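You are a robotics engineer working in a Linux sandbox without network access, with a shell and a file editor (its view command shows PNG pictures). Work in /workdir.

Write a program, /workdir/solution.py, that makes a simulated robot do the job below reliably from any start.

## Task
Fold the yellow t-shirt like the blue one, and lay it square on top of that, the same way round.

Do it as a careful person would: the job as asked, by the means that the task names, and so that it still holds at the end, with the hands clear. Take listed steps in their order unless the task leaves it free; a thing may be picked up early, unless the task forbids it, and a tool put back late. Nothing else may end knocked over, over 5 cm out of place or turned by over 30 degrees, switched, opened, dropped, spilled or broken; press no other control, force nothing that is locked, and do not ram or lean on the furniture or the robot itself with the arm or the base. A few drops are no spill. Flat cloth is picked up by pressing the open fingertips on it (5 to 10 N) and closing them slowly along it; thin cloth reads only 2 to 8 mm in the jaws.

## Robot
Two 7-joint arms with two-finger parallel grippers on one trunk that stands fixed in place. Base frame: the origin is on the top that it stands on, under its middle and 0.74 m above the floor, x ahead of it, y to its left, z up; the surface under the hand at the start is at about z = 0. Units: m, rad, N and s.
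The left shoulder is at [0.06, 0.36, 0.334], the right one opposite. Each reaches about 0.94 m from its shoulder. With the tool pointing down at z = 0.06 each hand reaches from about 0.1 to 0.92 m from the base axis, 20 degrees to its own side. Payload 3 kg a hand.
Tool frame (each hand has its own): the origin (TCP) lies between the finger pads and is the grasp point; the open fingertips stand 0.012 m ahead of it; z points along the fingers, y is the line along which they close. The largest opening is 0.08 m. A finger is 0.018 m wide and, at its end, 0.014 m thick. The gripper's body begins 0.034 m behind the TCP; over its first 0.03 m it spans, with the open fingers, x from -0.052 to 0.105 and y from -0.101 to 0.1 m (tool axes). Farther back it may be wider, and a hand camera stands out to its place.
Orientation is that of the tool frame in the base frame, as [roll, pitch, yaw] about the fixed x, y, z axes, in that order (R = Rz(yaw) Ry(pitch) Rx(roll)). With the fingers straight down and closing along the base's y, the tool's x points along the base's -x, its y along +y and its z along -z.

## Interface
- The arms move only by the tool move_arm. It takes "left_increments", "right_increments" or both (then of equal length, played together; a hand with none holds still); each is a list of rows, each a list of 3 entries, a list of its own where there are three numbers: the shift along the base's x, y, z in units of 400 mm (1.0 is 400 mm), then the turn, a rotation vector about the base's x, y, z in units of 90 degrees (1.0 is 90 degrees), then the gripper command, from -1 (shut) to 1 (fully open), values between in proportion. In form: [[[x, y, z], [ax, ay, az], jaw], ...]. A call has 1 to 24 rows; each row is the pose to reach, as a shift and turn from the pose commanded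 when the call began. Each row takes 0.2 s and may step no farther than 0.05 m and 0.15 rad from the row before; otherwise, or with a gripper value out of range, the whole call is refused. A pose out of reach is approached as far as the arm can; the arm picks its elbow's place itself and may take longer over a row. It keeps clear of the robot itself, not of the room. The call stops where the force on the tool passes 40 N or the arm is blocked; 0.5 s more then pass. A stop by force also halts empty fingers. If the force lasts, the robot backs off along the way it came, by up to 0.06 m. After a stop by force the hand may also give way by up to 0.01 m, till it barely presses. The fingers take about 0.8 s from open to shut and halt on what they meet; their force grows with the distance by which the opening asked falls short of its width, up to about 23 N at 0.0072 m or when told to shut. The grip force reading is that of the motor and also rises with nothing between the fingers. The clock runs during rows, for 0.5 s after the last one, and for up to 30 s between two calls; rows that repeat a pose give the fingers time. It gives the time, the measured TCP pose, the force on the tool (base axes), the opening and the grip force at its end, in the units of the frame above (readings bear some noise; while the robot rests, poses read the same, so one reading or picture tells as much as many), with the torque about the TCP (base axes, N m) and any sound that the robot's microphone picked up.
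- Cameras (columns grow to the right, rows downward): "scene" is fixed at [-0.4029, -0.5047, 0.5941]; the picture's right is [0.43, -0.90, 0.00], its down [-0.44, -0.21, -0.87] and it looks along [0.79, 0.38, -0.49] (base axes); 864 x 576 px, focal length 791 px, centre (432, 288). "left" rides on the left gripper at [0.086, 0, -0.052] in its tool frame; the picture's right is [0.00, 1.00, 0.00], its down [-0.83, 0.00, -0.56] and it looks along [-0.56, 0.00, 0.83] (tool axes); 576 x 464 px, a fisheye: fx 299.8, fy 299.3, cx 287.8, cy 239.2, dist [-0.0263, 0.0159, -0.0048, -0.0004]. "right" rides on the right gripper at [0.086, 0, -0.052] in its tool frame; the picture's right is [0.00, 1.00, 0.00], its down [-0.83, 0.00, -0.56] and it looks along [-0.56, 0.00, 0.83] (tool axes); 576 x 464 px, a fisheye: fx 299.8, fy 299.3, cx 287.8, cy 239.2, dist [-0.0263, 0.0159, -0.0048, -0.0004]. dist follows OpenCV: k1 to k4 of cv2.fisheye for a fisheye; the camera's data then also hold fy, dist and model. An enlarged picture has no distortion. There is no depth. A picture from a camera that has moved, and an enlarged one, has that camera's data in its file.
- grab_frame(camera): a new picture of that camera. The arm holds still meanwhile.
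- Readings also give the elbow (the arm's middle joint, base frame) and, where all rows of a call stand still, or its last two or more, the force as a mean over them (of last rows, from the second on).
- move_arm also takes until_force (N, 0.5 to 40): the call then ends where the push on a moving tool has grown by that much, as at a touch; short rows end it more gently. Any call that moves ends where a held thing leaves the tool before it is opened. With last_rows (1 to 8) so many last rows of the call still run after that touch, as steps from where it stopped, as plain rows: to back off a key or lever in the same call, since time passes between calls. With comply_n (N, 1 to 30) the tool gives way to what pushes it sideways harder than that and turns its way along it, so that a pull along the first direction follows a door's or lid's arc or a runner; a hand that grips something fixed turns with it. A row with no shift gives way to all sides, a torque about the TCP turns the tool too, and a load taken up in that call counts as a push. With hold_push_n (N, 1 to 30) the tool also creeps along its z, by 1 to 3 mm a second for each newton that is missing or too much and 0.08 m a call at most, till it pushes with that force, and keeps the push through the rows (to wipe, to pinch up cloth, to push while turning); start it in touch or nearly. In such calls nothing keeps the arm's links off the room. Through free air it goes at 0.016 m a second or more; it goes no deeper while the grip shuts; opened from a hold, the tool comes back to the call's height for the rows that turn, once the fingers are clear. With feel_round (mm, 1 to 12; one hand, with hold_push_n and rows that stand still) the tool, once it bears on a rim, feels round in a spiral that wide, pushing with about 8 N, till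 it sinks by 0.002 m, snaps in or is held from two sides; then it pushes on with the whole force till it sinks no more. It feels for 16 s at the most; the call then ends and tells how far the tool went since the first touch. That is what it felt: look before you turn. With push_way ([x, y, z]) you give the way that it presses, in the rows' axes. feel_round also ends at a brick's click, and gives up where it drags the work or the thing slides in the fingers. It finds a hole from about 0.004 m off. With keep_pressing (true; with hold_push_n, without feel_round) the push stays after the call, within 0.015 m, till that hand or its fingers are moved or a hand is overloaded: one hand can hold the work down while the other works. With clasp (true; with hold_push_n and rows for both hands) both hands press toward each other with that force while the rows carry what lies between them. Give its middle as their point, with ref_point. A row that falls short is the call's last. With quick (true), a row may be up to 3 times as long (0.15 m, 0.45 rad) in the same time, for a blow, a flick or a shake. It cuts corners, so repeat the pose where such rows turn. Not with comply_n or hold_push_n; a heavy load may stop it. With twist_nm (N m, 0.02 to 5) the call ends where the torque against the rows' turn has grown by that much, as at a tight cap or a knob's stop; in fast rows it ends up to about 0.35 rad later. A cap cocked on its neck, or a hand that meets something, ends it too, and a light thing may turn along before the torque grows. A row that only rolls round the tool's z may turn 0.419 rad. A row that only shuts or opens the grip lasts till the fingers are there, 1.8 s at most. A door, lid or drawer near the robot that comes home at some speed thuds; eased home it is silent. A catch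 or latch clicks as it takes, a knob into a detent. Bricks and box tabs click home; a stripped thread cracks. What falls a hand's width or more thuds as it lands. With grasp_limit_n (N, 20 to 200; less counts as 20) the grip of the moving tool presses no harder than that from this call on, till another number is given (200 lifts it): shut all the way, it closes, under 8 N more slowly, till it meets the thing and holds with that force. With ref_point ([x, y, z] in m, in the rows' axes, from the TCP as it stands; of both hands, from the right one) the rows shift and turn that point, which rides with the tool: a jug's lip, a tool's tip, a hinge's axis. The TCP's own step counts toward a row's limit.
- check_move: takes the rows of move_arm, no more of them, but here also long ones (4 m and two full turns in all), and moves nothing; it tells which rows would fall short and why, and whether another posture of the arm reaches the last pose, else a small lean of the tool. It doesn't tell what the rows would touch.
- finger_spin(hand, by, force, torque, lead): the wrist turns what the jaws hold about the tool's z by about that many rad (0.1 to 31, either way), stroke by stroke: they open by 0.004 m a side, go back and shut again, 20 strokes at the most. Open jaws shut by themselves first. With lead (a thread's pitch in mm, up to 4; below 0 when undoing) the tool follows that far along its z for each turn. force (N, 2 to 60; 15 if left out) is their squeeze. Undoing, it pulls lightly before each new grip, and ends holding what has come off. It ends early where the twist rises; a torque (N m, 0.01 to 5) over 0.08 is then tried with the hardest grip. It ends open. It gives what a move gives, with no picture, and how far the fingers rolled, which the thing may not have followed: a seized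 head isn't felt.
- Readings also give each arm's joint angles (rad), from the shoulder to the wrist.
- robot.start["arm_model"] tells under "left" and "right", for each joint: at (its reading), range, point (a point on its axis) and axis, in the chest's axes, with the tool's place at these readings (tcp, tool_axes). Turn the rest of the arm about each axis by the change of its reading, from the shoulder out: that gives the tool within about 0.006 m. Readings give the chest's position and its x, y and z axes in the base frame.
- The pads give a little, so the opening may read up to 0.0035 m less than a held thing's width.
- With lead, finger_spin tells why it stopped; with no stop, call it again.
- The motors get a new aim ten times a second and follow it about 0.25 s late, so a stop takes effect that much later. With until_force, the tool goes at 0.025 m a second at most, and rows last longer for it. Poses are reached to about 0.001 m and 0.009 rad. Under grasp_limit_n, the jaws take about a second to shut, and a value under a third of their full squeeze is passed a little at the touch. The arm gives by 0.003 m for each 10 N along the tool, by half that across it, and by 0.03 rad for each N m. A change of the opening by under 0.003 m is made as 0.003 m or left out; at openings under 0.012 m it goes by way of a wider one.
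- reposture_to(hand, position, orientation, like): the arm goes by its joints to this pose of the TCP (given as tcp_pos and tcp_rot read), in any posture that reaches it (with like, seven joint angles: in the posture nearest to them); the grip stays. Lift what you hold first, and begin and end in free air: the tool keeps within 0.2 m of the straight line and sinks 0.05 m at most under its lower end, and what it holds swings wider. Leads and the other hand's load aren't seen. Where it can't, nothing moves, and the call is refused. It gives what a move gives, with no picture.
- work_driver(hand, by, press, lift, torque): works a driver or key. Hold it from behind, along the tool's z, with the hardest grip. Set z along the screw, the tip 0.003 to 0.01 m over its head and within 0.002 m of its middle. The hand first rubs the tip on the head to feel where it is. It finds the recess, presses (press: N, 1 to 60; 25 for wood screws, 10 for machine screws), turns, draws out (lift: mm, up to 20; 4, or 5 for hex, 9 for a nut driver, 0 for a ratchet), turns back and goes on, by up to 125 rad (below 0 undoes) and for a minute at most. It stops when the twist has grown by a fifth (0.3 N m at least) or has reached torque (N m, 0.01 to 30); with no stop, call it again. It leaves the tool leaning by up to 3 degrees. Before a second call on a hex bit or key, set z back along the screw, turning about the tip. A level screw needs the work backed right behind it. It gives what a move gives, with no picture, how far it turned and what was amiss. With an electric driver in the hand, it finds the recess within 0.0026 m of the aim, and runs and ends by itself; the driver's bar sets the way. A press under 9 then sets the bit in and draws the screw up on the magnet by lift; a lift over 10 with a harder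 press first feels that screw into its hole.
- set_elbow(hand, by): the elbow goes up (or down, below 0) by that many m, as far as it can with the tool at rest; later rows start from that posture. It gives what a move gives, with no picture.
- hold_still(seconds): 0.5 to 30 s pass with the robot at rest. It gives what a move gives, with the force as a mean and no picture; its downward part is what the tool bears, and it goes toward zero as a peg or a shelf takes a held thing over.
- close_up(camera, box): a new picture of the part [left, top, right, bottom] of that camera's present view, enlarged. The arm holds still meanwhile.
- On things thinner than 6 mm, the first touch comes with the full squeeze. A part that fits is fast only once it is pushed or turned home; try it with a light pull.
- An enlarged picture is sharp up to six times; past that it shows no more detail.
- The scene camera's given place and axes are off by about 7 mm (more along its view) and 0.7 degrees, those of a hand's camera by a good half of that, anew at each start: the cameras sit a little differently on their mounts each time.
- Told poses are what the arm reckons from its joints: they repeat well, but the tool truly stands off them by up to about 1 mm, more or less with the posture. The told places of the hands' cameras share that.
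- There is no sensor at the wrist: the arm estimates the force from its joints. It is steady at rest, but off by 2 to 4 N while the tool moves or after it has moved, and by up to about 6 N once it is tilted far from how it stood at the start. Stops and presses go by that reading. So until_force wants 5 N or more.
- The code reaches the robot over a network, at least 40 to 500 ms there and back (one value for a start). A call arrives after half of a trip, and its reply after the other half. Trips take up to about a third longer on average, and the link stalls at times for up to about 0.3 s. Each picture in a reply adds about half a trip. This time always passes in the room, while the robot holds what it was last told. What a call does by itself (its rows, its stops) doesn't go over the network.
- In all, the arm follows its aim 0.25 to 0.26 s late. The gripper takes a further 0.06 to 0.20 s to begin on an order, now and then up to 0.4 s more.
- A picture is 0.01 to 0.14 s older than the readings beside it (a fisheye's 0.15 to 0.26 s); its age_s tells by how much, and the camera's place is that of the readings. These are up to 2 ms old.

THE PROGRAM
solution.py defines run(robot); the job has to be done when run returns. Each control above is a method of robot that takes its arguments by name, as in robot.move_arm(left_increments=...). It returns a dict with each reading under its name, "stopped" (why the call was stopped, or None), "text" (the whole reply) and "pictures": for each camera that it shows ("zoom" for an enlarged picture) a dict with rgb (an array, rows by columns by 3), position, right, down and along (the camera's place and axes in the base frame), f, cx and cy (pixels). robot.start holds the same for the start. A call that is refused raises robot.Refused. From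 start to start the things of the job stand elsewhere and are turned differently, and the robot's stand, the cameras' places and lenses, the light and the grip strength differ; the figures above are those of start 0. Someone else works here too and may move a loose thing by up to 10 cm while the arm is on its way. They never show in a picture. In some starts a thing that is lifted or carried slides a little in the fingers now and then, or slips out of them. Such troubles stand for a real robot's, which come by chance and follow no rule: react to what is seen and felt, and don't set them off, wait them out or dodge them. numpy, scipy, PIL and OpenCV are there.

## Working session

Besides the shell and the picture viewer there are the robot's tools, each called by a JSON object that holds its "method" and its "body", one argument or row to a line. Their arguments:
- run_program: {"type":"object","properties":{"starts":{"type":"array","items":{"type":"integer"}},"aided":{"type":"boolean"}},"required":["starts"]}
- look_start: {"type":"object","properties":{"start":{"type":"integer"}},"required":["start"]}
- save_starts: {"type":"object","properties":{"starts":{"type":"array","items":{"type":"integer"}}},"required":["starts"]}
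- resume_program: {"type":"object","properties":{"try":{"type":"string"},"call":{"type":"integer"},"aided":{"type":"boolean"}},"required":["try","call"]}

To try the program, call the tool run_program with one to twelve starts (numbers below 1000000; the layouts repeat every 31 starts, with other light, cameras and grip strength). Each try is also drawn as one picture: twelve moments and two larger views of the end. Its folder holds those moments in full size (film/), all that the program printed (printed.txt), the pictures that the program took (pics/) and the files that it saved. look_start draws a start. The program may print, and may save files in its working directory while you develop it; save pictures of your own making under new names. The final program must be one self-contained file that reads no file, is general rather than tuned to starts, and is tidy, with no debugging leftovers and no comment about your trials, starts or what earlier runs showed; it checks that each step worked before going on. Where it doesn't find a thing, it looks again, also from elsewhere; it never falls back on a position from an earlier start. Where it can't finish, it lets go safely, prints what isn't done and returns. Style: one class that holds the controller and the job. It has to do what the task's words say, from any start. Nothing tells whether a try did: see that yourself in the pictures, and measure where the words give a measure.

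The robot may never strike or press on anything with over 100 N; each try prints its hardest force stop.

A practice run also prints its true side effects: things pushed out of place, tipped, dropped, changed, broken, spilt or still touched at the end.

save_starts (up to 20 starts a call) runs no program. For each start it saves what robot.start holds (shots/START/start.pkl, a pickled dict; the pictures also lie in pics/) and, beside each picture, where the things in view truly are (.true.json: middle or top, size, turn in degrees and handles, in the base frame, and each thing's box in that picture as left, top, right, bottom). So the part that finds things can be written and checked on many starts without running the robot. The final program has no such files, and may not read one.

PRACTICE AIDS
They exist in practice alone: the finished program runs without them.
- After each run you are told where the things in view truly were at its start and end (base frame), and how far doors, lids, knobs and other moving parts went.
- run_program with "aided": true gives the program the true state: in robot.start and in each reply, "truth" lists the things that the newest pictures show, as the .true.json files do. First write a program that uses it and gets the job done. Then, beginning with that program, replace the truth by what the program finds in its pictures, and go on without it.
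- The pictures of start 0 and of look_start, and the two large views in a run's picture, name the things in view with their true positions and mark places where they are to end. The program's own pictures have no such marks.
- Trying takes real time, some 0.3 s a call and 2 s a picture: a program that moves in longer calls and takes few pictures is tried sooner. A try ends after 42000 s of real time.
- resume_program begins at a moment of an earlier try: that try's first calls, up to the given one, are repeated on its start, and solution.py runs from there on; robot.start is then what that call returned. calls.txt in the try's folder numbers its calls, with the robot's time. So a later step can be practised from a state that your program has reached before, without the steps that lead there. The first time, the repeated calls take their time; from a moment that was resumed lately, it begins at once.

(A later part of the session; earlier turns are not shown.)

```bash
cd /workdir; cat src/20_sight.py src/25_shirt.py
```

```text
    # ------------------------------------------------------------------ seeing

    def photo(self, hand):
        return self.robot.grab_frame(camera=hand)["pictures"][hand]

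    @staticmethod
    def sample(picture, points):
        """The picture's colours at a sheet of points in the base frame; black where it does not show them."""
        x, y, z = ((points - picture["position"]) @ np.array(picture[axis]) for axis in ("right", "down", "along"))
        radius = np.hypot(x, y) + 1e-9
        angle = np.minimum(np.arctan2(radius, z), 1.5)
        if picture.get("model") == "fisheye":
            bent = angle * np.polyval(np.r_[picture["dist"][::-1], 1], angle ** 2) + 9 * (angle > 1.0)
        else:
            bent = np.tan(angle)
        u = picture["cx"] - 0.5 + picture["f"] * bent * x / radius
        v = picture["cy"] - 0.5 + picture.get("fy", picture["f"]) * bent * y / radius
        return cv2.remap(picture["rgb"], u.astype(np.float32), v.astype(np.float32), cv2.INTER_LINEAR)

    def top_view(self, picture, height):
        """The picture as a map of the level plane at that height."""
        return self.sample(picture, np.dstack([MAP, np.full(MAP.shape[:2], height)]))

    @staticmethod
    def tints(image):
        """Redness, yellowness and brightness, as logarithms so that shade does not change the first two."""
        red, green, blue = np.moveaxis(np.log(cv2.GaussianBlur(image.astype(np.float32), (0, 0), 0.7) + 4), 2, 0)
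        return red - green, green - blue, green

    @staticmethod
    def largest(mask):
        """The largest patch of a mask, without its holes."""
        labels, count = ndimage.label(ndimage.binary_opening(mask, iterations=1))
        if not count:
            return labels > 0
        return ndimage.binary_fill_holes(labels == 1 + np.argmax(np.bincount(labels.ravel())[1:]))

    def yellow(self, image):
        redness, yellowness, _ = self.tints(image)
        core = self.largest((yellowness > 0.72) & (redness < 0.5))
        if core.sum() < 100:
            return core & False
        return self.largest((yellowness > np.median(yellowness[core]) - 0.33) & (redness < 0.55)
                            & ndimage.binary_dilation(core, iterations=10))

    def blue(self, image):
        redness, yellowness, _ = self.tints(image)
        return (redness < -0.15) & (yellowness < -0.02) & (redness + yellowness < -0.35)

    def map_table(self, pictures):
        """Find the table's edges, the walls beyond them and the room left between the things on it."""
        view = np.where(MAP[..., 1:] > 0, *(self.top_view(pictures[h], 0.0) for h in HANDS))
        redness, _, brightness = self.tints(view)
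        x, y = MAP[:, 0, 0], MAP[0, :, 1]
        shirt = ndimage.binary_dilation(self.yellow(view), iterations=5)
        for h in HANDS:
            half = SIDE[h] * y > 0
            redness[:, half] -= np.median(redness[np.ix_((x > 0.15) & (x < 0.45), half & (np.abs(y) < 0.45))])
        wood = (np.abs(ndimage.uniform_filter(redness, 5)) < 0.085) & (brightness > 2.5)
        top = wood | shirt | ndimage.binary_dilation(self.largest(self.blue(view)), iterations=12)

        def edge(places, share, start):
            beyond = places[(places > start) & (share < 0.4)]
            return beyond.min() if beyond.size else places.max()

        far = edge(x, top[:, np.abs(y) < 0.45].mean(1), 0.3)
        across = top[(x > 0.15) & (x < far - 0.02)].mean(0)
        left, right = edge(y, across, 0.4), -edge(-y, across, 0.4)
        self.table = np.array([far, right, left])
        front = 1.0 if self.floor_shows(pictures, far) else far
        self.walls = np.array([min(far - 0.725, -0.2), front, right - 0.02, left + 0.02])
        inside = (x < far - 0.01)[:, None] & (y > right + 0.01) & (y < left - 0.01)
        things = ndimage.binary_opening(inside & ~wood & ~shirt, iterations=4)
        self.room = ndimage.distance_transform_edt(~things & (self.beyond(self.pile, MAP) > 0)) * CELL

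    def room_at(self, points):
        """How far points on the table are from the nearest thing."""
        cells = np.moveaxis((np.atleast_2d(points) - MAP[0, 0]) / CELL, -1, 0)
        return ndimage.map_coordinates(self.room, cells, order=0, mode="nearest")

    def floor_shows(self, pictures, far):
        """Whether both cameras see the same floor beyond the table's far edge, so that no wall stands there."""
        eye = np.mean([pictures[h]["position"] for h in HANDS], 0)
        start = eye[0] + (far + 0.015 - eye[0]) * (eye[2] - FLOOR) / eye[2]
        floor = np.stack(np.meshgrid(start + np.arange(0, 0.26, 0.004), np.arange(-0.6, 0.6, 0.004), FLOOR,
                                     indexing="ij"), 3)[:, :, 0]
        grains = []
        for h in HANDS:
            brightness = self.tints(self.sample(pictures[h], floor))[2]
            grains.append(np.clip(brightness - cv2.GaussianBlur(brightness, (0, 0), 4), -0.05, 0.05))
        match = cv2.matchTemplate(grains[0], grains[1][8:-8, 8:-8], cv2.TM_CCOEFF_NORMED).max()
        self.trace("floor", match=match)
        return match > 0.22

    def find_pile(self, picture):
        """The blue shirt, whose collar end is the one with seams; None unless all of it shows."""
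        view = self.top_view(picture, PILE_TOP)
        mask = ndimage.binary_opening(self.largest(self.blue(view)), iterations=5)
        if mask.sum() * CELL ** 2 < 0.028:
            return None
        _, sides, angle = cv2.minAreaRect(MAP[mask].astype(np.float32))
        box = self.fit_box(mask, np.radians(angle + 90 * (sides[1] > sides[0])))
        brightness = self.tints(view)[2]
        lines = np.maximum(cv2.GaussianBlur(brightness, (0, 0), 3) - cv2.GaussianBlur(brightness, (0, 0), 1), 0)
        ahead, aside = np.moveaxis((MAP - box.middle) @ axes_of(box.heading), 2, 0)
        ends = [np.mean(lines[(np.abs(way * ahead - box.length / 2 + 0.05) < 0.025) & (np.abs(aside) < 0.045)] ** 2)
                for way in (1, -1)]
        self.trace("pile", ends=np.sqrt(ends))
        return box._replace(heading=wrap(box.heading + np.pi * (ends[1] > ends[0])))

    # ----------------------------------------------------------- reading shapes

    @staticmethod
    def outline(mask):
        """The points round a patch, in order and about 4 mm apart."""
        contour = max(cv2.findContours(mask.astype(np.uint8), cv2.RETR_EXTERNAL, cv2.CHAIN_APPROX_NONE)[0], key=len)
        return MAP[contour[::2, 0, 1], contour[::2, 0, 0]]

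    @staticmethod
    def tip_of(mask, way):
        """The point of a patch that lies farthest along a way, and the way in which the patch points there."""
        points = MAP[mask]
        tip = points[np.argmax(points @ way)]
        return tip, unit(tip - points[np.linalg.norm(points - tip, axis=1) < 0.05].mean(0))

    @staticmethod
    def end_of(points, way):
        """Where two lines just inside a patch's sides, the left one first, leave its end that lies along a way."""
        axes = axes_of(heading(way))
        depth, side = (points @ axes).T
        lines = np.percentile(side[np.abs(depth - np.percentile(depth, 99.5) + 0.055) < 0.015], [99, 1]) + [-0.017, 0.017]
        return np.array([axes @ [depth[np.abs(side - line) < 0.006].max(), line] for line in lines])

    @staticmethod
    def distances(points, corners):
        """From each point to the nearest side of a polygon."""
        sides = np.roll(corners, -1, 0) - corners
        offsets = points[:, None] - corners
        share = np.clip((offsets * sides).sum(2) / ((sides * sides).sum(1) + 1e-12), 0, 1)
        return np.linalg.norm(offsets - share[..., None] * sides, axis=2).min(1)

    @staticmethod
    def far_sleeve(far_pit, swing, sleeve):
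        """The outline, as depth and side, from the far armpit round the sleeve and along the collar."""
        shoulder, armpit = SHOULDER_SEAM + [0, far_pit - ARMPIT[1]], np.array([ARMPIT[0], far_pit])
        cuff = [root + sleeve * axes_of(swing) @ edge for root, edge in zip((armpit, shoulder), SLEEVE_EDGES)]
        return [armpit, *cuff, shoulder, *COLLAR]

    def fit_outline(self, mask, outline, guesses, leeway):
        """The outline(*shape), lying across in front of the robot with its neck either way, that best matches a patch.

        Each guess is a usual shape and how far it lies turned."""
        rim, leeway = self.outline(mask)[::2], np.array(leeway)
        outside = ndimage.distance_transform_edt(~mask) * CELL
        model = outline(*guesses[0][0])
        counts = np.ceil(np.linalg.norm(np.roll(model, -1, 0) - model, axis=1) / 0.03).astype(int)

        def frame(angle, side):
            return axes_of(angle).T * [[1], [side]]

        def placed(values, side):
            corners = values[:2] + outline(*values[3:]) @ frame(values[2], side)
            return corners, self.spread(np.vstack([corners, corners[:1]]), counts)

        def misses(values, side, usual):
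            corners, marks = placed(values, side)
            back = ndimage.map_coordinates(outside, ((marks - MAP[0, 0]) / CELL).T, order=1, mode="nearest")
            strain = (values[3:] - usual) / leeway
            return np.r_[self.distances(rim, corners), back, 0.005 * strain * (1 + strain ** 2)]

        fits = []
        for (usual, slant), side, turn, shift in product(guesses, (1, -1), (-0.25, 0.0, 0.25), (0.0, 0.02)):
            start = np.r_[0, 0, turn - side * (np.pi / 2 + slant), usual]
            start[:2] = rim.mean(0) - placed(start, side)[1].mean(0) + [shift, 0]
            fits.append((least_squares(misses, start, args=(side, usual), loss="soft_l1", f_scale=0.003, max_nfev=15,
                                       x_scale=np.r_[0.02, 0.02, 0.1, leeway]), side))
        fit, side = min(fits, key=lambda f: f[0].cost)
        self.trace("fits", costs=np.array([1e3 * min(f.cost for f, s in fits if s == k) for k in (1, -1)]))
        return Lie(fit.x[:2], frame(fit.x[2], side), fit.x[3:], placed(fit.x, side)[0],
                   np.sqrt(np.sum(fit.fun ** 2) / len(rim)))

    def fit_slanting(self, mask):
        """The shirt lying doubled along the line from its far hem corner to its near cuff or shoulder."""
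        def outline(hem_depth, hem_side, end_depth, end_side, swing, sleeve, flap_turn, flap):
            hem, end = np.array([hem_depth, hem_side]), np.array([end_depth, end_side])
            other_hem = hem + flap * along(2 * heading(end - hem) + np.pi / 2 + flap_turn)
            return np.array([hem, *self.far_sleeve(ARMPIT[1], swing, sleeve),
                             (0.036, max(0.75 * end_side, -SHOULDER_SEAM[1])), end, hem, other_hem, end])

        guesses = [((LENGTH - 0.01, ARMPIT[1], *end, 0.0, 1.0, 0.0, 0.28), slant)
                   for end, slant in (((0.1, -0.23), 0.87), ((0.03, -0.14), 0.65))]
        return self.fit_outline(mask, outline, guesses, (0.02, 0.025, 0.03, 0.035, 0.2, 0.12, 0.15, 0.02))

    def fit_flat(self, mask):
        """The shirt lying flat with its near side folded in."""
        def outline(near_top, near_hem, far_pit, far_hem, near_length, far_length, swing, sleeve):
            shoulder = np.interp(near_top, (COLLAR[0, 1], SHOULDER_SEAM[1]), (COLLAR[0, 0], SHOULDER_SEAM[0]))
            return np.array([(near_length, -near_hem), (far_length, far_hem), *self.far_sleeve(far_pit, swing, sleeve),
                             (shoulder, -near_top)])

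        return self.fit_outline(mask, outline, [((0.095, 0.095, ARMPIT[1], ARMPIT[1], LENGTH, LENGTH, 0.0, 0.9), 0.0)],
                                (0.03, 0.05, 0.015, 0.045, 0.03, 0.03, 0.25, 0.5))

    def neckline(self, picture, collar, frame, height, arc=(-1.25, 1.25)):
        """How clearly the deep front neckline shows at a collar whose depth and side run along frame's rows."""
        grid = np.stack(np.meshgrid(np.arange(-0.03, 0.13, 0.001), np.arange(-0.1, 0.1, 0.001), indexing="ij"), 2)
        image = self.sample(picture, np.dstack([collar + grid @ frame, np.full(grid.shape[:2], height)]))
        brightness = np.log(image.astype(np.float32).mean(2) + 4)
        dd, dn, nn = (ndimage.gaussian_filter(brightness, 2.0, order) for order in ((2, 0), (1, 1), (0, 2)))
        shifts = np.stack(np.meshgrid(np.arange(-20, 21), np.arange(-20, 21)), 2).reshape(-1, 1, 2)
        angles = np.linspace(*arc, 40)
        scores = []
        for deep, wide in NECKLINE:
            line = np.column_stack([0.012 + (deep - 0.012) * np.cos(angles), wide * np.sin(angles)])
            d, n = (normal := np.array([wide * np.cos(angles), (deep - 0.012) * np.sin(angles)])) / np.hypot(*normal)
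            cells = tuple(np.moveaxis(np.round((line - grid[0, 0]) / 0.001).astype(int) + shifts, 2, 0))
            scores.append(np.clip(d * d * dd[cells] + 2 * d * n * dn[cells] + n * n * nn[cells], -0.004, 0.004).mean(1))
        score = np.mean(scores, 0) / 0.004
        return score.max(), shifts[np.argmax(score), 0] * 0.001

    def fit_box(self, mask, collar):
        """The rectangle that best matches a folded shirt whose collar end has about that heading."""
        rim = self.outline(mask)
        angle = np.radians(cv2.minAreaRect(rim.astype(np.float32))[2])
        angle = collar + (angle - collar + np.pi / 4) % (np.pi / 2) - np.pi / 4
        spans = np.ptp(np.percentile(MAP[mask] @ axes_of(angle), [2, 98], axis=0), axis=0)
        fit = least_squares(lambda v: self.beyond(Box(v[:2], *v[2:]), rim), np.r_[MAP[mask].mean(0), angle, spans],
                            loss="soft_l1", f_scale=0.003, x_scale=[1, 1, 10, 1, 1])
        return Box(fit.x[:2], *fit.x[2:])

    @staticmethod
    def beyond(box, points):
        """How far points lie outside a rectangle; below zero inside."""
        return (np.abs((points - box.middle) @ axes_of(box.heading)) - [box.length / 2, box.width / 2]).max(-1)

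    @staticmethod
    def rim_of(box):
        """The corners and the sides' middles of a rectangle, in order."""
        shares = np.array([[1, 1], [0, 1], [-1, 1], [-1, 0], [-1, -1], [0, -1], [1, -1], [1, 0]]) / 2
        return box.middle + shares * [box.length, box.width] @ axes_of(box.heading).T
```

```bash
cd /workdir; cat src/30_cloth.py
```

```text
    # ------------------------------------------------------------ hands at work

    def at(self, hand, place, height, yaw=None, tilt=0.0, opening=None):
        """A pose for a hand; yaw and opening stay as they are unless given."""
        now = self.pose[hand]
        return np.array([*place[:2], height, now[3] if yaw is None else yaw, tilt, 0.0,
                         now[6] if opening is None else opening])

    def go(self, route, stiffness, step=0.045):
        """Plan and follow a route whose poses have the same stiffness for both hands."""
        self.follow(self.clear([(route, stiffness)]), step)

    def clear(self, options, detour=False, easy=1.2, patience=1):
        """The planned form of the first easy one of some routes, or else of the easiest."""
        least, best = np.inf, None
        for route, stiffness in options:
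            cost, eased = self.plan(route, {h: stiffness for h in route}, detour, patience)
            if cost < least:
                least, best = cost, eased
            if least < easy * len(route) ** 2:
                break
        if best is None:
            raise NoWay("no clear way for the arms")
        return best

    def reach(self, hand, place, least=0.33):
        """How awkward a place on the table is for a hand: 0 where it is neither too near nor too far."""
        radius = np.linalg.norm(np.asarray(place) - self.shoulder(hand), axis=-1)
        crowding = 0.24 - np.linalg.norm(np.asarray(place) - self.shoulder(OTHER[hand]), axis=-1)
        return np.maximum(0, np.maximum.reduce([least - radius, radius - 0.77, crowding]))

    def between(self, hand, first, last):
        """A pose halfway between two, turned much like the lower one, that keeps away from the hand's shoulder."""
        pose = (first + last) / 2
        pose[3] += 0.35 * (last[3] - first[3]) * np.sign(first[2] - last[2])
        arm = pose[:2] - self.shoulder(hand)
        pose[:2] += unit(arm) * max(0, 0.4 - np.linalg.norm(arm))
        return pose

    def park(self, over=None, height=0.52):
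        """Raise both hands to look down, each at its half of the table or one of them at a place; gives that hand."""
        low, high = self.walls[2:] + [0.16, -0.16]
        places, near = {h: (0.38, 0.34 * SIDE[h]) for h in HANDS}, None
        if over is not None:
            near = HANDS[int(over[1] < np.clip(0, low + 0.42, high - 0.42))]
            places[near] = (np.clip(over[0] + 0.03, 0.36, 0.42), np.clip(over[1], low, high))
            places[OTHER[near]] = (0.38, -SIDE[near] * max(0.34, 0.42 - SIDE[near] * over[1]))
        route = {}
        for h, pose in self.pose.items():
            risen = np.r_[pose[:2], max(pose[2], min(pose[2] + 0.05, 0.14)), pose[3:]]
            level = height if h == near else 0.52
            end = self.at(h, places[h], level, yaw=0.0, tilt=0.87 - level, opening=0.08)
            if np.abs(end - pose).max() > 0.025:
                route[h] = [risen, self.between(h, risen, end), end]
        stiffness = [HOLDING, LOOSE, AIMING]
        options = [(route, stiffness)]
        if len(route) == 2:
            options += [({h: poses[:1] * 2 + poses[1:] if h == late else poses + poses[-1:] for h, poses in route.items()},
                         [HOLDING, LOOSE, LOOSE, AIMING]) for late in HANDS]
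        if route:
            self.follow(self.clear(options))
        for h in HANDS:
            if abs(self.state[h + "_joint angles"][2]) > 0.5:
                self.straighten(h, self.pose[h])
        return near

    def straighten(self, hand, pose):
        """Go to a pose by the joints, with the elbow upright."""
        turn = heading(pose[:2] - self.shoulder(hand)) * -SIDE[hand]
        orientation = Rotation.from_matrix(tool_axes(pose[3:6])).as_euler("xyz")
        try:
            self.read(self.robot.reposture_to(hand=hand, position=pose[:3].tolist(), orientation=orientation.tolist(),
                                              like=[turn, -0.4, 0, 2.0, 0, 2.0, turn]))
        except self.robot.Refused:
            pass

    def approach(self, options, **effort):
        """The route for the best of some options, each the hands' grips and ways onward (x, y, z, turn, roll)."""
        routes = []
        for grips, ways in options:
            route = {}
            for h, grip in grips.items():
                yaw = heading(grip.out) + np.pi / 2
                route[h] = [np.array([*grip.place, height, yaw, 0.0, grip.roll, grip.gap])
                            for height in (max(grip.level, PILE_TOP) + 0.05, grip.level + TIP + 0.004)]
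                route[h] += [np.array([*row[:3], yaw + row[3], 0.0, sum(row[4:]), 0.0]) for row in ways.get(h, ())]
            routes.append((route, [LOOSE, HOLDING, PINCHING] + [HOLDING] * (len(route[h]) - 2)))
        try:
            return self.clear(routes, True, **effort)
        except NoWay:
            if any(self.holds(h) for h in HANDS):
                raise
            self.park()
            return self.clear(routes, True, **effort)

    def press(self, route, push=7.0):
        """Go down an approach, and lower the open fingertips till they bear on the cloth or skim the bare table."""
        self.follow({h: poses[:2] for h, poses in route.items()})
        idle = {h: self.state[h + "_ft_force"][2] for h in route}
        shares = np.linspace(0, 1, 7)[1:, None]
        goals = {h: poses[2] + [0, 0, 0.002, 0, 0, 0, 0] for h, poses in route.items()}
        lowest = {h: 0.0015 + np.abs(tool_axes(goal[3:6])[2]) @ [0.009, goal[6] / 2 + 0.01, TIP] for h, goal in goals.items()}
        touched = self.send({h: self.pose[h] + shares * (goals[h] - self.pose[h]) for h in route}, until_force=8)["stopped"]
        if max(self.pose[h][2] - goals[h][2] for h in route) > 0.016:
            raise Trouble("something stands under a hand")
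        drops = {h: 0.001 if touched else 0.0048 for h in route}
        for _ in range(7):
            rows = {h: self.pose[h] - np.outer([0.6, 1.0], min(drop, self.pose[h][2] - lowest[h]) * np.eye(7)[2])
                    for h, drop in drops.items()}
            stopped = self.send(rows)["stopped"]
            pushes = {h: self.state[h + "_ft_force"][2] - idle[h] for h in route}
            self.trace("press", z=np.array([self.pose[h][2] for h in route]) * 1000, push=np.array(list(pushes.values())))
            drops = {h: np.clip((push - now) * 0.0004, -0.003, 0.003) for h, now in pushes.items()
                     if now > 1.7 * push or now < 0.6 * push and self.pose[h][2] > lowest[h] + 0.0002}
            if stopped or not drops:
                return

    def either_hand(self, grip, way):
        """The options for one hand's work, the hand that reaches better first."""
        places = np.vstack([grip.place, way[:, :2]])
        hands = sorted(HANDS, key=lambda h: self.reach(h, places).max() + self.reach(h, grip.place, 0.42) - 0.02 * SIDE[h] * places[:, 1].mean())
        return [({h: grip}, {h: way}) for h in hands]

    def take(self, *options, **effort):
        """Pinch the cloth as in the best of the options; gives the poses of the ways onward."""
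        route = self.approach(options, **effort)
        grips = next(grips for grips, _ in options if grips.keys() == route.keys()
                     and all(np.allclose(grips[h].place, route[h][1, :2]) for h in grips))
        self.press(route)
        rows, steps = {}, int(max(grip.gap for grip in grips.values()) / 0.009)
        for h, grip in grips.items():
            rows[h] = np.tile(self.pose[h], (steps + 2, 1))
            rows[h][:, 6] = np.r_[np.linspace(grip.gap, 0.0125, steps + 1)[1:], 0, 0]
            shares = np.minimum(1 - rows[h][:, 6] / grip.gap, 0.85)
            rows[h][:, :2] -= np.outer(shares * (grip.gap / 2 if grip.anchored else 0.003), grip.out)
        if self.send(rows)["stopped"]:
            self.release(grips, 0.0)
        self.trace("pinched")
        if not all(self.holds(h, grip.least) for h, grip in grips.items()):
            self.put({h: self.pose[h] + np.outer([0, 1], [*(0.03 * grip.out), 0.03, 0, 0, 0, 0]) for h, grip in grips.items()})
            raise Trouble("a pinch caught too little")
        return {h: poses[3:] for h, poses in route.items()}

    def holds(self, hand, least=0.0008):
        return self.opening[hand] == 0 and least < self.state[hand + "_width"] < 0.025

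    def release(self, hands, opening=0.04):
        self.send({h: np.r_[self.pose[h][:6], opening][None] for h in hands})

    @staticmethod
    def and_off(way, sweep=0.04):
        """A way with one more row, that far on and 3 cm up, for the hand to leave by."""
        way = np.vstack([way, way[-1]])
        way[-1, :3] += [*(sweep * unit(way[-2, :2] - way[-4, :2])), 0.03]
        return way

    def put(self, route, step=0.025):
        """Follow a route, and open the jaws on its last leg, so that the pinched edge falls forward."""
        self.follow({h: poses[:-1] for h, poses in route.items()}, step)
        shares = np.tile([0, 0, 0.1, 0.45, 0.8, 1.0], (7, 1)).T
        shares[:, 2] **= 3
        rows = {h: self.pose[h] + shares * np.clip(poses[-1] - poses[-2], -0.15, 0.15) for h, poses in route.items()}
        self.send({h: np.column_stack([poses[:, :6], np.full(len(poses), 0.025)]) for h, poses in rows.items()})

    def let_go(self):
        """Bring whatever hangs from the hands down to the table, and open them."""
        high = sorted((h for h in HANDS if self.holds(h) and self.pose[h][2] > 0.1), key=lambda h: abs(self.pose[h][1]))
        for h in HANDS:
            if self.opening[h] < 0.02 and h not in high[:1]:
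                self.release([h])
        for h in high[:1]:
            spot = self.free_spot()
            try:
                self.go({h: [self.at(h, spot, max(self.pose[h][2], 0.3)), self.at(h, spot - [0.04, 0], 0.08)]}, [LOOSE] * 2)
            except Trouble:
                pass
            self.shirt_at = self.pose[h][:2]
            self.release([h])

    def free_spot(self):
        """A free place on the table that both hands reach well."""
        spots = np.column_stack([np.full(41, 0.38), np.linspace(-0.2, 0.2, 41)])
        return spots[np.argmax(np.minimum(self.room_at(spots), 0.15) - 0.2 * np.abs(spots[:, 1]))]

    def stretch(self, limit):
        """Draw the hands apart, to a limit or till the cloth is taut; gives their distance without the stretch."""
        hand = min(HANDS, key=lambda h: abs(self.pose[h][1]))
        apart = self.pose[hand][:3] - self.pose[OTHER[hand]][:3]
        way = np.r_[limit * unit(apart) - apart, 0, 0, 0, 0]
        self.send({hand: self.pose[hand] + np.outer(np.linspace(0, 1, 7)[1:], way)}, until_force=5)
        self.trace("state", span=np.linalg.norm(self.pose["left"][:3] - self.pose["right"][:3]))
        if not all(self.holds(h) for h in HANDS):
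            raise Mess("the shirt slipped from the fingers")
        return 0.93 * np.linalg.norm(self.pose["left"][:3] - self.pose["right"][:3])

    @staticmethod
    def placed(middles, angles, point):
        """A point, given as ahead and to the left, of each of many things that lie at those places and headings."""
        ahead = along(angles).T
        return middles + point[0] * ahead + point[1] * left_of(ahead)

    def find_spot(self, span, trail, cloth, wanted):
        """Where to lay cloth held by two hands: their middle and the heading in which it trails away from them.

        cloth lists its points as distance outward and to the left, and how far each may lie past the table's edge;
        both hands should reach the point wanted."""
        x, y, angle = (g.ravel() for g in np.meshgrid(np.arange(0.15, 0.4, 0.01), np.arange(-0.6, 0.6, 0.01),
                                                      np.arange(-0.3, 0.31, 0.05)))
        middles = np.column_stack([x, y])
        cost = 0.04 * angle ** 2 + 0.01 * np.abs(y) - 0.1 * np.minimum(x, 0.3)
        cost += 0.4 * sum(self.reach(h, self.placed(middles, angle, wanted)) for h in HANDS)
        far, right, left = self.table
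        for *point, overhang in cloth:
            points = self.placed(middles, angle, point)
            cost += np.maximum(0, 0.035 - self.room_at(points))
            cost += np.maximum(0, points[:, 0] - min(far + overhang, self.walls[1] - 0.05))
        for h in HANDS:
            end, start = (self.placed(middles, angle, (outward, SIDE[h] * span / 2)) for outward in (0.02, trail))
            near, wide = (np.linalg.norm(points - self.shoulder(h), axis=1) for points in (end, start))
            cost += 0.3 * self.reach(h, end) + np.maximum(0, 0.25 - near) + 0.5 * np.maximum(0, wide - 0.74)
            cost += np.maximum(0, start[:, 0] - self.walls[1] + 0.06)
            cost += 2 * np.maximum(0, np.maximum(end[:, 1] - left, right - end[:, 1]) + 0.09)
        best = np.argmin(cost)
        self.trace("spot", x=x[best], y=y[best], angle=angle[best], cost=cost[best])
        return Spot(middles[best], angle[best], cost[best])

    def laying(self, spot, span, depth, turn):
        """The hands' way, as rows of x, y, z, turn, that hangs cloth free and trails it onto the table at a spot."""
        way = {}
        for h in HANDS:
            end = spot.middle + axes_of(spot.heading) @ [0, SIDE[h] * span / 2]
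            first = min(depth + 0.04, (self.walls[1] - 0.06 - end[0]) / np.cos(spot.heading))
            stations = [(first - 0.02, depth + 0.07), (first, depth + 0.015), (0.85 * first, 0.8 * depth), (0.05, 0.04),
                        (0.02, 0.022)]
            way[h] = [(*(end + outward * along(spot.heading)), height, turn) for outward, height in stations]
        return way

    def lay(self, spot, span, depth):
        """Lay down what the two hands hold, and let go."""
        turn = wrap(spot.heading + np.pi / 2 - heading(self.pose["left"][:2] - self.pose["right"][:2]))
        way = self.laying(spot, span, depth, turn)
        route = {h: [self.at(h, row, row[2], self.pose[h][3] + row[3]) for row in way[h]] for h in HANDS}
        route = self.clear([(route, [stiffness] * 5) for stiffness in (HOLDING, LOOSE)])
        self.follow({h: poses[:1] for h, poses in route.items()}, 0.04)
        self.trace("hanging")
        self.follow({h: poses[1:] for h, poses in route.items()}, 0.03)
        self.release(route)
```

```bash
cd /workdir; head -c 29000 src/40_job.py
```

```text
    # ---------------------------------------------------------------- looking

    def survey(self):
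        """Find the pile and the shirt, from other places too if need be, and map the table."""
        for over in (None, (0.4, 0.1), (0.3, 0.55), (0.3, -0.55)):
            self.park(over)
            pictures = {h: self.photo(h) for h in HANDS}
            shirt = self.yellow(np.where(MAP[..., 1:] > 0, *(self.top_view(pictures[h], 0.01) for h in HANDS)))
            piles = [(abs(pile.middle[1] - self.pose[h][1]), pile) for h in HANDS if (pile := self.find_pile(pictures[h]))]
            if piles:
                self.pile = min(piles, key=lambda found: found[0])[1]
            if shirt.any() and (piles or self.pile and self.beyond(self.pile, MAP[shirt]).min() < 0):
                self.shirt_at = MAP[shirt].mean(0)
                self.map_table(pictures)
                self.trace("survey", table=self.table, walls=self.walls, pile=np.hstack(self.pile), shirt=self.shirt_at)
                return
        raise Trouble("the yellow shirt or the blue one is not to be seen")

    def close_look(self, place):
        """A sharp picture from above a place."""
        hand = self.park(place)
        self.trace("look", hand=hand)
        return self.robot.close_up(camera=hand, box=[108, 20, 468, 380])["pictures"]["zoom"]

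    def look(self, height=0.004):
        """A sharp picture of the shirt, and its patch on the map."""
        for _ in range(3):
            picture, expected = self.close_look(self.shirt_at), self.shirt_at
            view = self.top_view(picture, height)
            mask = self.yellow(view)
            self.trace("view", view=view)
            if not mask.any():
                self.survey()
                continue
            self.shirt_at = MAP[mask].mean(0)
            if np.linalg.norm(self.shirt_at - expected) < 0.1:
                return picture, mask
        raise Trouble("the shirt is not to be seen whole")

    def within(self, mask, point, inset):
        """The point of a patch nearest to one given that lies inset from its rim and clear of the table's edge."""
        points = MAP[(ndimage.distance_transform_edt(mask) * CELL >= inset) & (MAP[..., 0] < self.table[0] - 0.025)]
        if not len(points):
            raise Trouble("no part of the shirt lies where it can be pinched")
        return points[np.argmin(np.linalg.norm(points - point, axis=1))]

    def corner_near(self, mask, point, way):
        """The shirt's corner that points that way near a point."""
        near = mask & (np.linalg.norm(MAP - point, axis=2) < 0.045) & (MAP[..., 0] < self.table[0])
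        return self.tip_of(near, way)[0] if near.any() else point

    # ------------------------------------------------------------ spreading out

    def hang_length(self, hand):
        """How far the shirt hangs below a hand, as the other hand's camera sees it."""
        picture, top = self.photo(OTHER[hand]), self.pose[hand][:3]
        across = np.r_[left_of(unit(top[:2] - picture["position"][:2])), 0]
        drop, aside = np.meshgrid(np.arange(0, top[2] + 0.03, CELL), np.arange(-0.2, 0.2, CELL), indexing="ij")
        mask = self.yellow(self.sample(picture, top + aside[..., None] * across - drop[..., None] * [0, 0, 1]))
        if not mask.any():
            raise Trouble("the shirt does not hang from the hand")
        return min(drop[mask].max(), 0.5)

    def take_lowest(self, hand):
        """Let the shirt hang from a hand, trail its lowest end onto the table and pinch that with the other hand."""
        other, side, spot = OTHER[hand], SIDE[hand], self.free_spot()
        held, idle = self.pose[hand], self.pose[other]
        watch = self.at(other, spot + [0.02, -side * 0.3], 0.34, side * np.pi / 2, tilt=-0.3, opening=0.08)
        aside = self.at(other, (max(idle[0], 0.36), -side * max(-side * idle[1], -side * watch[1])), max(idle[2], 0.32))
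        yaw = np.clip(held[3] * -side, 0.0, 2.0) * -side
        self.go({hand: [self.at(hand, 0.7 * held[:2] + 0.3 * spot, max(0.3, held[2])), self.at(hand, spot, 0.55, yaw)],
                 other: [aside, watch]}, [LOOSE, HOLDING])
        length = self.hang_length(hand)
        self.trace("state", length=length)
        self.go({hand: [self.at(hand, spot, min(length + 0.02, 0.54)),
                        self.at(hand, spot + [0.03, side * 0.25], max(length - 0.21, 0.1))],
                 other: [self.at(other, spot + [0.02, -side * 0.26], 0.32, tilt=0.0),
                         self.at(other, spot + [0.02, -side * 0.07], 0.24, tilt=0.25)]}, [LOOSE, HOLDING], 0.035)
        view = self.top_view(self.photo(other), 0.004)
        mask = self.yellow(view) & (np.linalg.norm(MAP - spot, axis=2) < 0.2)
        if not mask.any():
            raise Trouble("the shirt's end did not reach the table")
        tip, out = self.tip_of(mask, [0, -side])
        self.trace("tip", view=view, points=[tip])
        self.take(({other: Grip(tip - 0.018 * out, left_of(out), 0.04, anchored=False)}, {}))
        return length

    def hand_over_hand(self, hand, from_corner):
        """Work on to a cuff and the opposite hem corner, and lay the shirt down from those."""
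        for turn in range(6):
            if self.take_lowest(hand) > 0.42 and (turn or from_corner):
                middle = 1.5 * self.free_spot()[1]
                self.go({h: [self.at(h, self.pose[h], 0.15 + self.pose[h][2] / 2),
                             self.at(h, (0.42, middle + SIDE[h] * 0.2), 0.37)] for h in HANDS}, [LOOSE, HOLDING])
                span = self.stretch(0.53)
                if span > 0.435:
                    cloth = [(0, left, 0) for left in np.linspace(-span, span, 5) / 2]
                    cloth += [(outward, side * left, -0.03) for outward, left in ((0.23, 0.1), (0.17, 0.18)) for side in (1, -1)]
                    spot = self.find_spot(span, 0.29, cloth, (0.26, 0))
                    self.lay(spot, span - 0.01, 0.26)
                    self.shirt_at = spot.middle + 0.1 * along(spot.heading)
                    return
            self.release([hand], 0.07)
            hand = OTHER[hand]
        raise Trouble("the shirt does not come to hang by its corners")

    def pick_up(self, mask, choices):
        """Pinch an end of the shirt by the handiest of some choices of hand and the end's heading; gives the hand."""
        free = mask & (self.beyond(self.pile, MAP) > 0.04)

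        def grip_at(angle):
            if free.sum() < 400:
                return Grip(self.within(mask, self.pile.middle, 0.02), along(angle), 0.05, PILE_TOP + 0.01, False)
            tip, out = self.tip_of(free, along(angle))
            return Grip(self.within(mask, tip - 0.018 * out, 0.005), left_of(out), 0.05, 0.002, False)

        def cost(option):
            hand, grip = option
            return (self.reach(hand, grip.place, 0.42) + max(0, 0.06 - self.room_at(grip.place)[0])
                    + max(0, grip.place[0] - self.table[0] + 0.04) + 0.01 * self.chance.random())

        options = sorted(((hand, grip_at(angle)) for hand, angle in choices), key=cost)
        hand, = self.take(*(({hand: grip}, {}) for hand, grip in options[:6]))
        return hand

    def shake_out(self):
        """Pick the shirt up by any end and get it by two opposite corners."""
        self.survey()
        _, mask = self.look(0.012)
        self.hand_over_hand(self.pick_up(mask, product(HANDS, np.arange(0, 6.2, 0.5))), from_corner=False)

    def side_spot(self, neck):
        """The spot for the shirt laid down from one side, with its neck to the left (1) or right (-1)."""
        cloth = [(outward, neck * left, -0.03) for outward in (0, 0.235) for left in (-0.197, -0.09, 0.02, 0.12, 0.22)]
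        return self.find_spot(0.37, 0.33, cloth + [(0.325, neck * 0.118, 0.025)], (0.06, -neck * 0.19))

    def turn_over(self, shoulder, hem):
        """Lift the shirt by a shoulder and the hem on that side, and trail it down with that side nearest."""
        neck = np.sign(shoulder.place[1] - hem.place[1])
        grips = dict(zip(HANDS, (shoulder, hem)[::int(neck)]))
        spot = self.side_spot(neck)
        apart = grips["left"].place - grips["right"].place
        turn = wrap(spot.heading + np.pi / 2 - heading(apart))
        way = self.laying(spot, min(np.linalg.norm(apart), 0.34), 0.34, turn)
        for h in HANDS:
            way[h].insert(0, (*(0.6 * grips[h].place + 0.4 * np.array(way[h][0][:2])), 0.2, 0.4 * turn))
        self.follow({h: poses[:2] for h, poses in self.take((grips, way)).items()})
        self.lay(spot, self.stretch(0.395), 0.34)
        self.shirt_at = spot.middle + 0.13 * along(spot.heading)

    def shoulder_grip(self, lie, mask):
        return Grip(self.within(mask, lie.collar + [0.05, 0.101] @ lie.frame, 0.012), lie.frame[1], 0.04, anchored=False)

    def open_out(self):
        """From the slanting lie, lift the far shoulder and its hem corner; from any other, try a corner not yet held.

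        A shirt whose hem would end out of one hand's reach is taken crosswise, which changes its ends."""
        for _ in range(6):
            self.survey()
            _, mask = self.look()
            lie = self.fit_slanting(mask)
            neck = -np.sign(lie.frame[0, 1])
            crosswise = self.side_spot(neck).cost > self.side_spot(-neck).cost + 0.02
            self.trace("slanting", shape=lie.shape, error=lie.error, neck=neck, crosswise=crosswise, lines=[lie.corners])
            if lie.error < 0.01 and not crosswise:
                tip, out = self.tip_of(mask, unit(lie.corners[0] - lie.corners[-1]))
                self.turn_over(self.shoulder_grip(lie, mask), Grip(tip - 0.018 * out, left_of(out), 0.045, anchored=False))
                return
            choices = [(h, SIDE[h] * (-0.7 if crosswise else 0.7)) for h in HANDS]
            self.hand_over_hand(self.pick_up(mask, choices), from_corner=lie.error < 0.016)
        raise Mess("the shirt does not lie spread between its corners")

    def lay_flat(self):
        """Turn the shirt over till it lies flat on its face with the near side folded in; gives how it lies."""
        for _ in range(6):
            picture, mask = self.look()
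            lie = self.fit_flat(mask)
            front = self.neckline(picture, lie.collar, lie.frame, 0.004, (0.3, 1.45))[0]
            near_top, near_hem, far_pit, far_hem, near_length, far_length, _, _ = lie.shape
            self.trace("lie", shape=lie.shape, error=lie.error, front=front, lines=[lie.corners])
            if lie.error > 0.016 or near_top + far_pit < 0.17:
                break
            clean = lie.error < 0.006 and min(near_length, far_length) > 0.385
            if clean and front < 0.5 and 0.072 < near_top < 0.102 and 0.212 < near_hem + far_hem < 0.26:
                return lie, mask
            shoulder, out = self.shoulder_grip(lie, mask), unit(lie.corners[1] - lie.corners[0])
            corner = self.corner_near(mask, lie.corners[1], out + lie.frame[0])
            hem = self.within(mask, corner - 0.064 * out - 0.014 * lie.frame[0], 0.011)
            self.trace("grips", points=[shoulder.place, hem])
            self.turn_over(shoulder, Grip(hem, out, 0.04, anchored=False))
        raise Mess("the shirt does not come to lie flat")

    # ------------------------------------------------------------------ folding

    def draw_in(self, mask, cuff, out):
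        """Draw a sleeve that hangs over the table's edge onto the table; gives the shirt's patch and the cuff's tip."""
        over = cuff[0] - self.table[0]
        if over < -0.005 or MAP[mask][:, 0].max() < self.table[0] - 0.012:
            return mask, self.corner_near(mask, cuff - 0.02 * out, out)
        grip = Grip(self.within(mask, cuff, 0.02), out, 0.032)
        way = self.and_off([(*(grip.place - (0.016 + share * (over + 0.025)) * out), 0.02, 0) for share in (0.1, 0.5, 1.0)], 0.0)
        self.put(self.take(*self.either_hand(grip, way)))
        _, mask = self.look()
        return mask, self.corner_near(mask, cuff - (over + 0.025) * out, out)

    def fold_side(self):
        """With the shirt flat on its face, fold the far hem corner and sleeve in to the blue shirt's width."""
        lie, mask = self.lay_flat()
        down = unit(lie.corners[0] - lie.corners[-1])
        out = left_of(down) * np.sign(lie.frame[1] @ left_of(down))
        top = lie.collar + [0.03, np.clip(WIDTHS[0] - lie.shape[0], 0.086, 0.1)] @ lie.frame
        crease = unit(lie.corners[0] + WIDTHS[1] * out - top)
        out = unit(out - (out @ crease) * crease)
        cuff = lie.collar + self.far_sleeve(lie.shape[2], 0.0, 1.0)[2] @ lie.frame
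        mask, tip = self.draw_in(mask, cuff, out)
        corner = self.corner_near(mask, lie.corners[1], out + down)
        pair = [Grip(self.within(mask, tip - 0.02 * out, 0.012), out, 0.032),
                Grip(self.within(mask, corner - 0.009 * out - 0.014 * down, 0.006), out, 0.032)]
        grips, way = dict(zip(HANDS, sorted(pair, key=lambda grip: -grip.place[1]))), {}
        for h, grip in grips.items():
            held = grip.place - grip.gap / 2 * out
            flat, height = (held + cuff - tip - 0.01 * down, 0.028) if grip is pair[0] else (held, 0.022)
            radius = (flat - top) @ out
            way[h] = self.and_off([(*(held + (1 - c) / 2 * (flat - (2 * radius + 0.006) * out - held)),
                                    height + s * max(radius, 0.02), 0)
                                   for c, s in ((0.55, 0.55), (0.0, 0.9), (-0.65, 0.55), (-1.0, 0.0))])
        self.trace("fold", cuff=cuff, tip=tip, points=[*(g.place for g in pair), cuff], lines=[[top, top + 0.4 * crease]])
        self.put(self.take((grips, way)))
        self.collar = heading(-down)

    def tuck_in(self):
        """Fold in what still sticks out at the strip's sides; gives the strip and its patch."""
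        for _ in range(4):
            _, mask = self.look(0.006)
            strip = self.fit_box(mask, self.collar)
            rim, across = self.outline(mask), along(strip.heading + np.pi / 2)
            aside = (rim - strip.middle) @ across
            tip, over = rim[np.argmax(np.abs(aside))], np.abs(aside).max() - strip.width / 2
            self.trace("strip", box=np.hstack(strip), over=over, lines=[self.rim_of(strip)])
            past = np.max((strip.middle - rim) @ along(strip.heading)) - strip.length / 2
            self.trace("past", past=past)
            if not (0.402 < strip.length < 0.45 and 0.155 < strip.width < 0.192 and past < 0.018):
                break
            if over < 0.015:
                return strip, mask
            out = across * np.sign((tip - strip.middle) @ across)
            grip = Grip(self.within(mask, tip - 0.007 * out, 0.006), out, 0.026)
            held = grip.place - 0.013 * out
            travel = (held - strip.middle) @ out - strip.width / 2 + np.clip(1.7 * over, 0.04, 0.09)
            way = self.and_off([(*(held - share * travel * out), 0.033 + rise * travel, 0)
                                for share, rise in ((0.15, 0.2), (0.45, 0.35), (0.8, 0.2), (1.0, 0.0))])
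            self.put(self.take(*self.either_hand(grip, way)))
        raise Mess("the shirt's sides are not folded in neatly")

    def end_grips(self, mask, out, bite, least):
        """Two pinches, the left one first, through all layers of the end that lies along out; and how deep they reach."""
        ends = self.end_of(MAP[mask], out)
        inner = (ends @ out).min() - bite
        gaps = np.minimum(ends @ out - inner + 0.008, 0.08)
        return [Grip(end + (inner + gap / 2 - end @ out) * out, out, gap, 0.14 * bite, True, 0.11, least)
                for end, gap in zip(ends, gaps)], inner

    def fold_in_half(self):
        """Carry the strip's hem over to its collar, having drawn it in till both hands reach that far."""
        strip, mask = self.tuck_in()
        out = -along(strip.heading)
        pair, inner = self.end_grips(mask, out, 0.025, 0.0015)
        rest = self.end_of(MAP[mask], -out)
        landing = rest.mean(0) + 0.012 * out
        radius, aside = (inner - landing @ out) / 2, (landing - (pair[0].place + pair[1].place) / 2) @ left_of(out)
        pulls = np.maximum(abs(landing[1]) - np.array([0.225, 0.25, 0.275, 0.2]), 0.0) / abs(out[1])
        crease = landing + (radius + 0.01) * out + np.outer([-0.09, 0, 0.09], left_of(out))
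        options = []
        for order, pull in product((1, -1), sorted(pulls, key=lambda pull: -min(self.room_at(crease + pull * out).min(), 0.015))):
            stations = [(0.3 * pull - 0.015, 0.075, 0), (pull + min(pull, 0.028) - 0.045, 0.13, 0)]
            stations += [(pull - (1 - c) * radius, 0.03 + s * radius, (1 - c) / 2)
                         for c, s in ((-0.1, 0.86), (-0.55, 0.58), (-0.9, 0.2), (-1.0, 0.0))]
            grips = dict(zip(HANDS[::order], pair))
            options.append((grips, {h: self.and_off([(*(grip.place + (ahead - grip.gap / 2) * out + share * aside * left_of(out)),
                                                      height, 0) for ahead, height, share in stations])
                                    for h, grip in grips.items()}))
        self.trace("half", landing=landing, radius=radius, points=[*(g.place for g in pair), *rest])
        route = self.take(*options[:5], easy=3.0)
        rest += np.mean([route[h][-2, :2] for h in HANDS], 0) - landing
        shift = np.zeros(2)
        for first in (0, 1, 1):
            for poses in route.values():
                poses[1, :2] -= (shift @ out) * out
            self.follow({h: poses[first:3] for h, poses in route.items()}, 0.03)
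            if not all(self.holds(h) for h in HANDS):
                raise Mess("the shirt slipped from the fingers")
            shift = self.end_shift(rest, -out)
            if shift @ out > -0.018:
                break
        route = {h: poses[3:] + np.outer([0.6, 1, 1, 1], np.r_[shift, np.zeros(5)]) for h, poses in route.items()}
        self.put(self.clear([(route, [HOLDING] * 4)]))
        self.shirt_at, self.collar = rest.mean(0) + shift + 0.1 * out, heading(-out)

    def end_shift(self, expected, way):
        """How far the strip's end on the table lies from where it is expected, as the hands' cameras see it."""
        shifts = []
        for h in HANDS:
            view = self.top_view(self.photo(h), 0.01)
            window = Box(expected.mean(0), heading(way), 0.26, 0.3)
            points = MAP[self.yellow(view) & (self.beyond(window, MAP) < 0)]
            if len(points) > 1500:
                ends = self.end_of(points, way)
                self.trace("hem", view=view, shift=np.mean(ends - expected, 0), spans=np.linalg.norm([ends[0] - ends[1], expected[0] - expected[1]], axis=1), points=[*expected, *ends])
                if abs(np.diff(ends - expected, axis=0)[0] @ left_of(way)) < 0.02:
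                    shifts.append(np.mean(ends - expected, 0))
        if not shifts:
            return np.zeros(2)
        return np.clip(np.mean(shifts, 0), -0.06, 0.06)

    # ----------------------------------------------------------------- stacking

    def inspect(self, level):
        """The folded shirt's picture, patch and rectangle, having seen that it is neat and of the right size."""
        picture, mask = self.look(level + 0.014)
        box = self.fit_box(mask, self.collar)
        self.collar = box.heading
        over, fill = self.beyond(box, self.outline(mask)).max(), mask.sum() * CELL ** 2 / (box.length * box.width)
        self.trace("packet", box=np.hstack(box), over=over, fill=fill, lines=[self.rim_of(box), self.rim_of(self.pile)])
        if not (0.195 < box.length < 0.245 and 0.163 < box.width < 0.205 and over < 0.017 and fill > 0.96):
            raise Mess("the shirt is not folded neatly")
        return picture, mask, box

    def carrying(self, start, end, grip, turn, hang):
        """A hand's way that lifts the folded shirt by its fold and trails it onto the pile, collar first.

        The fold's middle goes from start to end, and the hands turn with it while the shirt hangs."""
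        stations = [(*(end + ahead * hang * along(self.pile.heading)), PILE_TOP + 0.034 + up * hang, turn, roll)
                    for ahead, up, roll in ((1.2, 1.15, 0), (1.17, 0.96, 0), (0.79, 0.82, 0), (0.38, 0.5, -0.16),
                                            (0.11, 0.14, -0.4), (0, 0, -0.4))]
        x, y, z = stations[0][:3]
        way = np.array([(*start, 0.1, 0, 0), (*start, z, 0, 0),
                        (max(0.36, (start[0] + x) / 2), (start[1] + y) / 2, z + 0.01, 0.6 * turn, 0), *stations])
        way[:, :2] += (grip.place - start) @ left_of(grip.out) * along(heading(grip.out) + np.pi / 2 + way[:, 3]).T
        return self.and_off(way, 0.05)

    def stack(self):
        """Lift the folded shirt by its fold, with both hands, and lay it on the pile with its collar up."""
        self.survey()
        self.pile = self.find_pile(self.close_look(self.pile.middle)) or self.pile
        _, mask, box = self.inspect(0.0)
        out, ahead = -along(box.heading), along(self.pile.heading)
        pair, inner = self.end_grips(mask, out, 0.028, 0.003)
        start = box.middle + (inner - box.middle @ out) * out
        hang = inner - np.percentile(MAP[mask] @ out, 0.1)
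        end = self.pile.middle - (hang / 2 - 0.001) * ahead
        turn = wrap(self.pile.heading - heading(out))
        grips = dict(zip(HANDS, pair[::int(np.sign(ahead[0]))]))
        back = -unit(end - self.shoulder(HANDS[int(end[1] > 0)]))
        ways = [{h: self.carrying(start, end + short * back, grip, turn, hang) for h, grip in grips.items()}
                for short in (0.0, 0.012)]
        self.trace("carry", hang=hang, turn=turn, gaps=np.array([g.gap for g in pair]), points=[g.place for g in pair])
        route = self.take(*((grips, way) for way in ways), easy=7.0, patience=8)
        self.trace("folding", off=np.mean([route[h][-2, :2] - ways[0][h][-2, :2] for h in HANDS], 0), pile=np.hstack(self.pile), end=np.array([route[h][-2, 3:6] for h in HANDS]).ravel())
        self.follow({h: poses[:4] for h, poses in route.items()}, 0.028)
        self.trace("film")
        if not all(self.holds(h) for h in HANDS):
            raise Mess("the folded shirt slipped from the fingers")
        self.follow({h: poses[4:7] for h, poses in route.items()}, 0.02)
        self.put({h: poses[7:] for h, poses in route.items()}, 0.02)
        self.shirt_at, self.collar = self.pile.middle, self.pile.heading

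    def blue_shows(self, side):
        """Along what share of the pile's left (1) or right (-1) side the blue shirt is seen under the yellow one."""
        axes = axes_of(self.pile.heading)
        picture = self.photo(self.park(self.pile.middle + axes @ [0, side * 0.33], 0.3))
        ahead, height = np.meshgrid(np.arange(-0.085, 0.085, 0.001), np.arange(0.07, -0.01, -0.001))
        face = self.pile.middle + np.dstack([ahead, np.full_like(ahead, side * self.pile.width / 2)]) @ axes.T
        image = self.sample(picture, np.dstack([face, height]))
        self.trace("side", image=image, bands=np.percentile(self.blue(image).sum(0), [0, 10, 50, 90]))
        return np.mean(self.blue(image).sum(0) > 3)

    def check(self):
        """See that the shirt lies neat and square on the pile, with its collar showing and nothing hanging down."""
        picture, mask, box = self.inspect(PILE_TOP)
        frame = -axes_of(box.heading).T
        front, offset = self.neckline(picture, box.middle - box.length / 2 * frame[0], frame, PILE_TOP + 0.02)
        blue = MAP[ndimage.binary_opening(self.blue(self.top_view(picture, PILE_TOP)), iterations=1)]
        bare = self.beyond(box, blue).max(initial=0)
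        shift = (box.middle - self.pile.middle) @ axes_of(self.pile.heading) - [0.005, 0]
        turn = wrap(box.heading - self.pile.heading)
        sides = min(self.blue_shows(side) for side in (1, -1))
        self.trace("check", front=front, offset=offset, bare=bare, shift=shift, turn=turn, sides=sides)
        if front < 0.45 or abs(offset[1]) > 0.018:
            raise Mess("the collar does not show in the middle")
        if np.abs(shift).max() + 0.08 * abs(turn) > 0.02 or bare > 0.022 or sides < 0.85:
            raise Mess("the shirt does not lie square on the pile")

    # ------------------------------------------------------------------ the job

    def work(self, rounds=4):
        """Go through the steps; one that fails is tried again, and a shirt out of shape is begun anew."""
        steps = (self.shake_out, self.open_out, self.fold_side, self.fold_in_half, self.stack, self.check)
        done = failures = 0
        while done < len(steps):
            try:
                steps[done]()
                done, failures = done + 1, 0
            except (Trouble, self.robot.Refused) as trouble:
                self.trace("state", "TROUBLE", steps[done].__name__, trouble)
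                self.let_go()
                failures += 1
                if isinstance(trouble, Mess) or failures > 2:
                    rounds -= 1
                    if not rounds:
                        print(f"Not done: the yellow shirt is not folded and laid on the blue one ({trouble}).")
                        return
                    done = failures = 0
        print("Done: the yellow shirt lies folded on the blue one.")
```

```bash
cd /workdir; tail -c +29001 src/40_job.py
```

```text
(no output)
```

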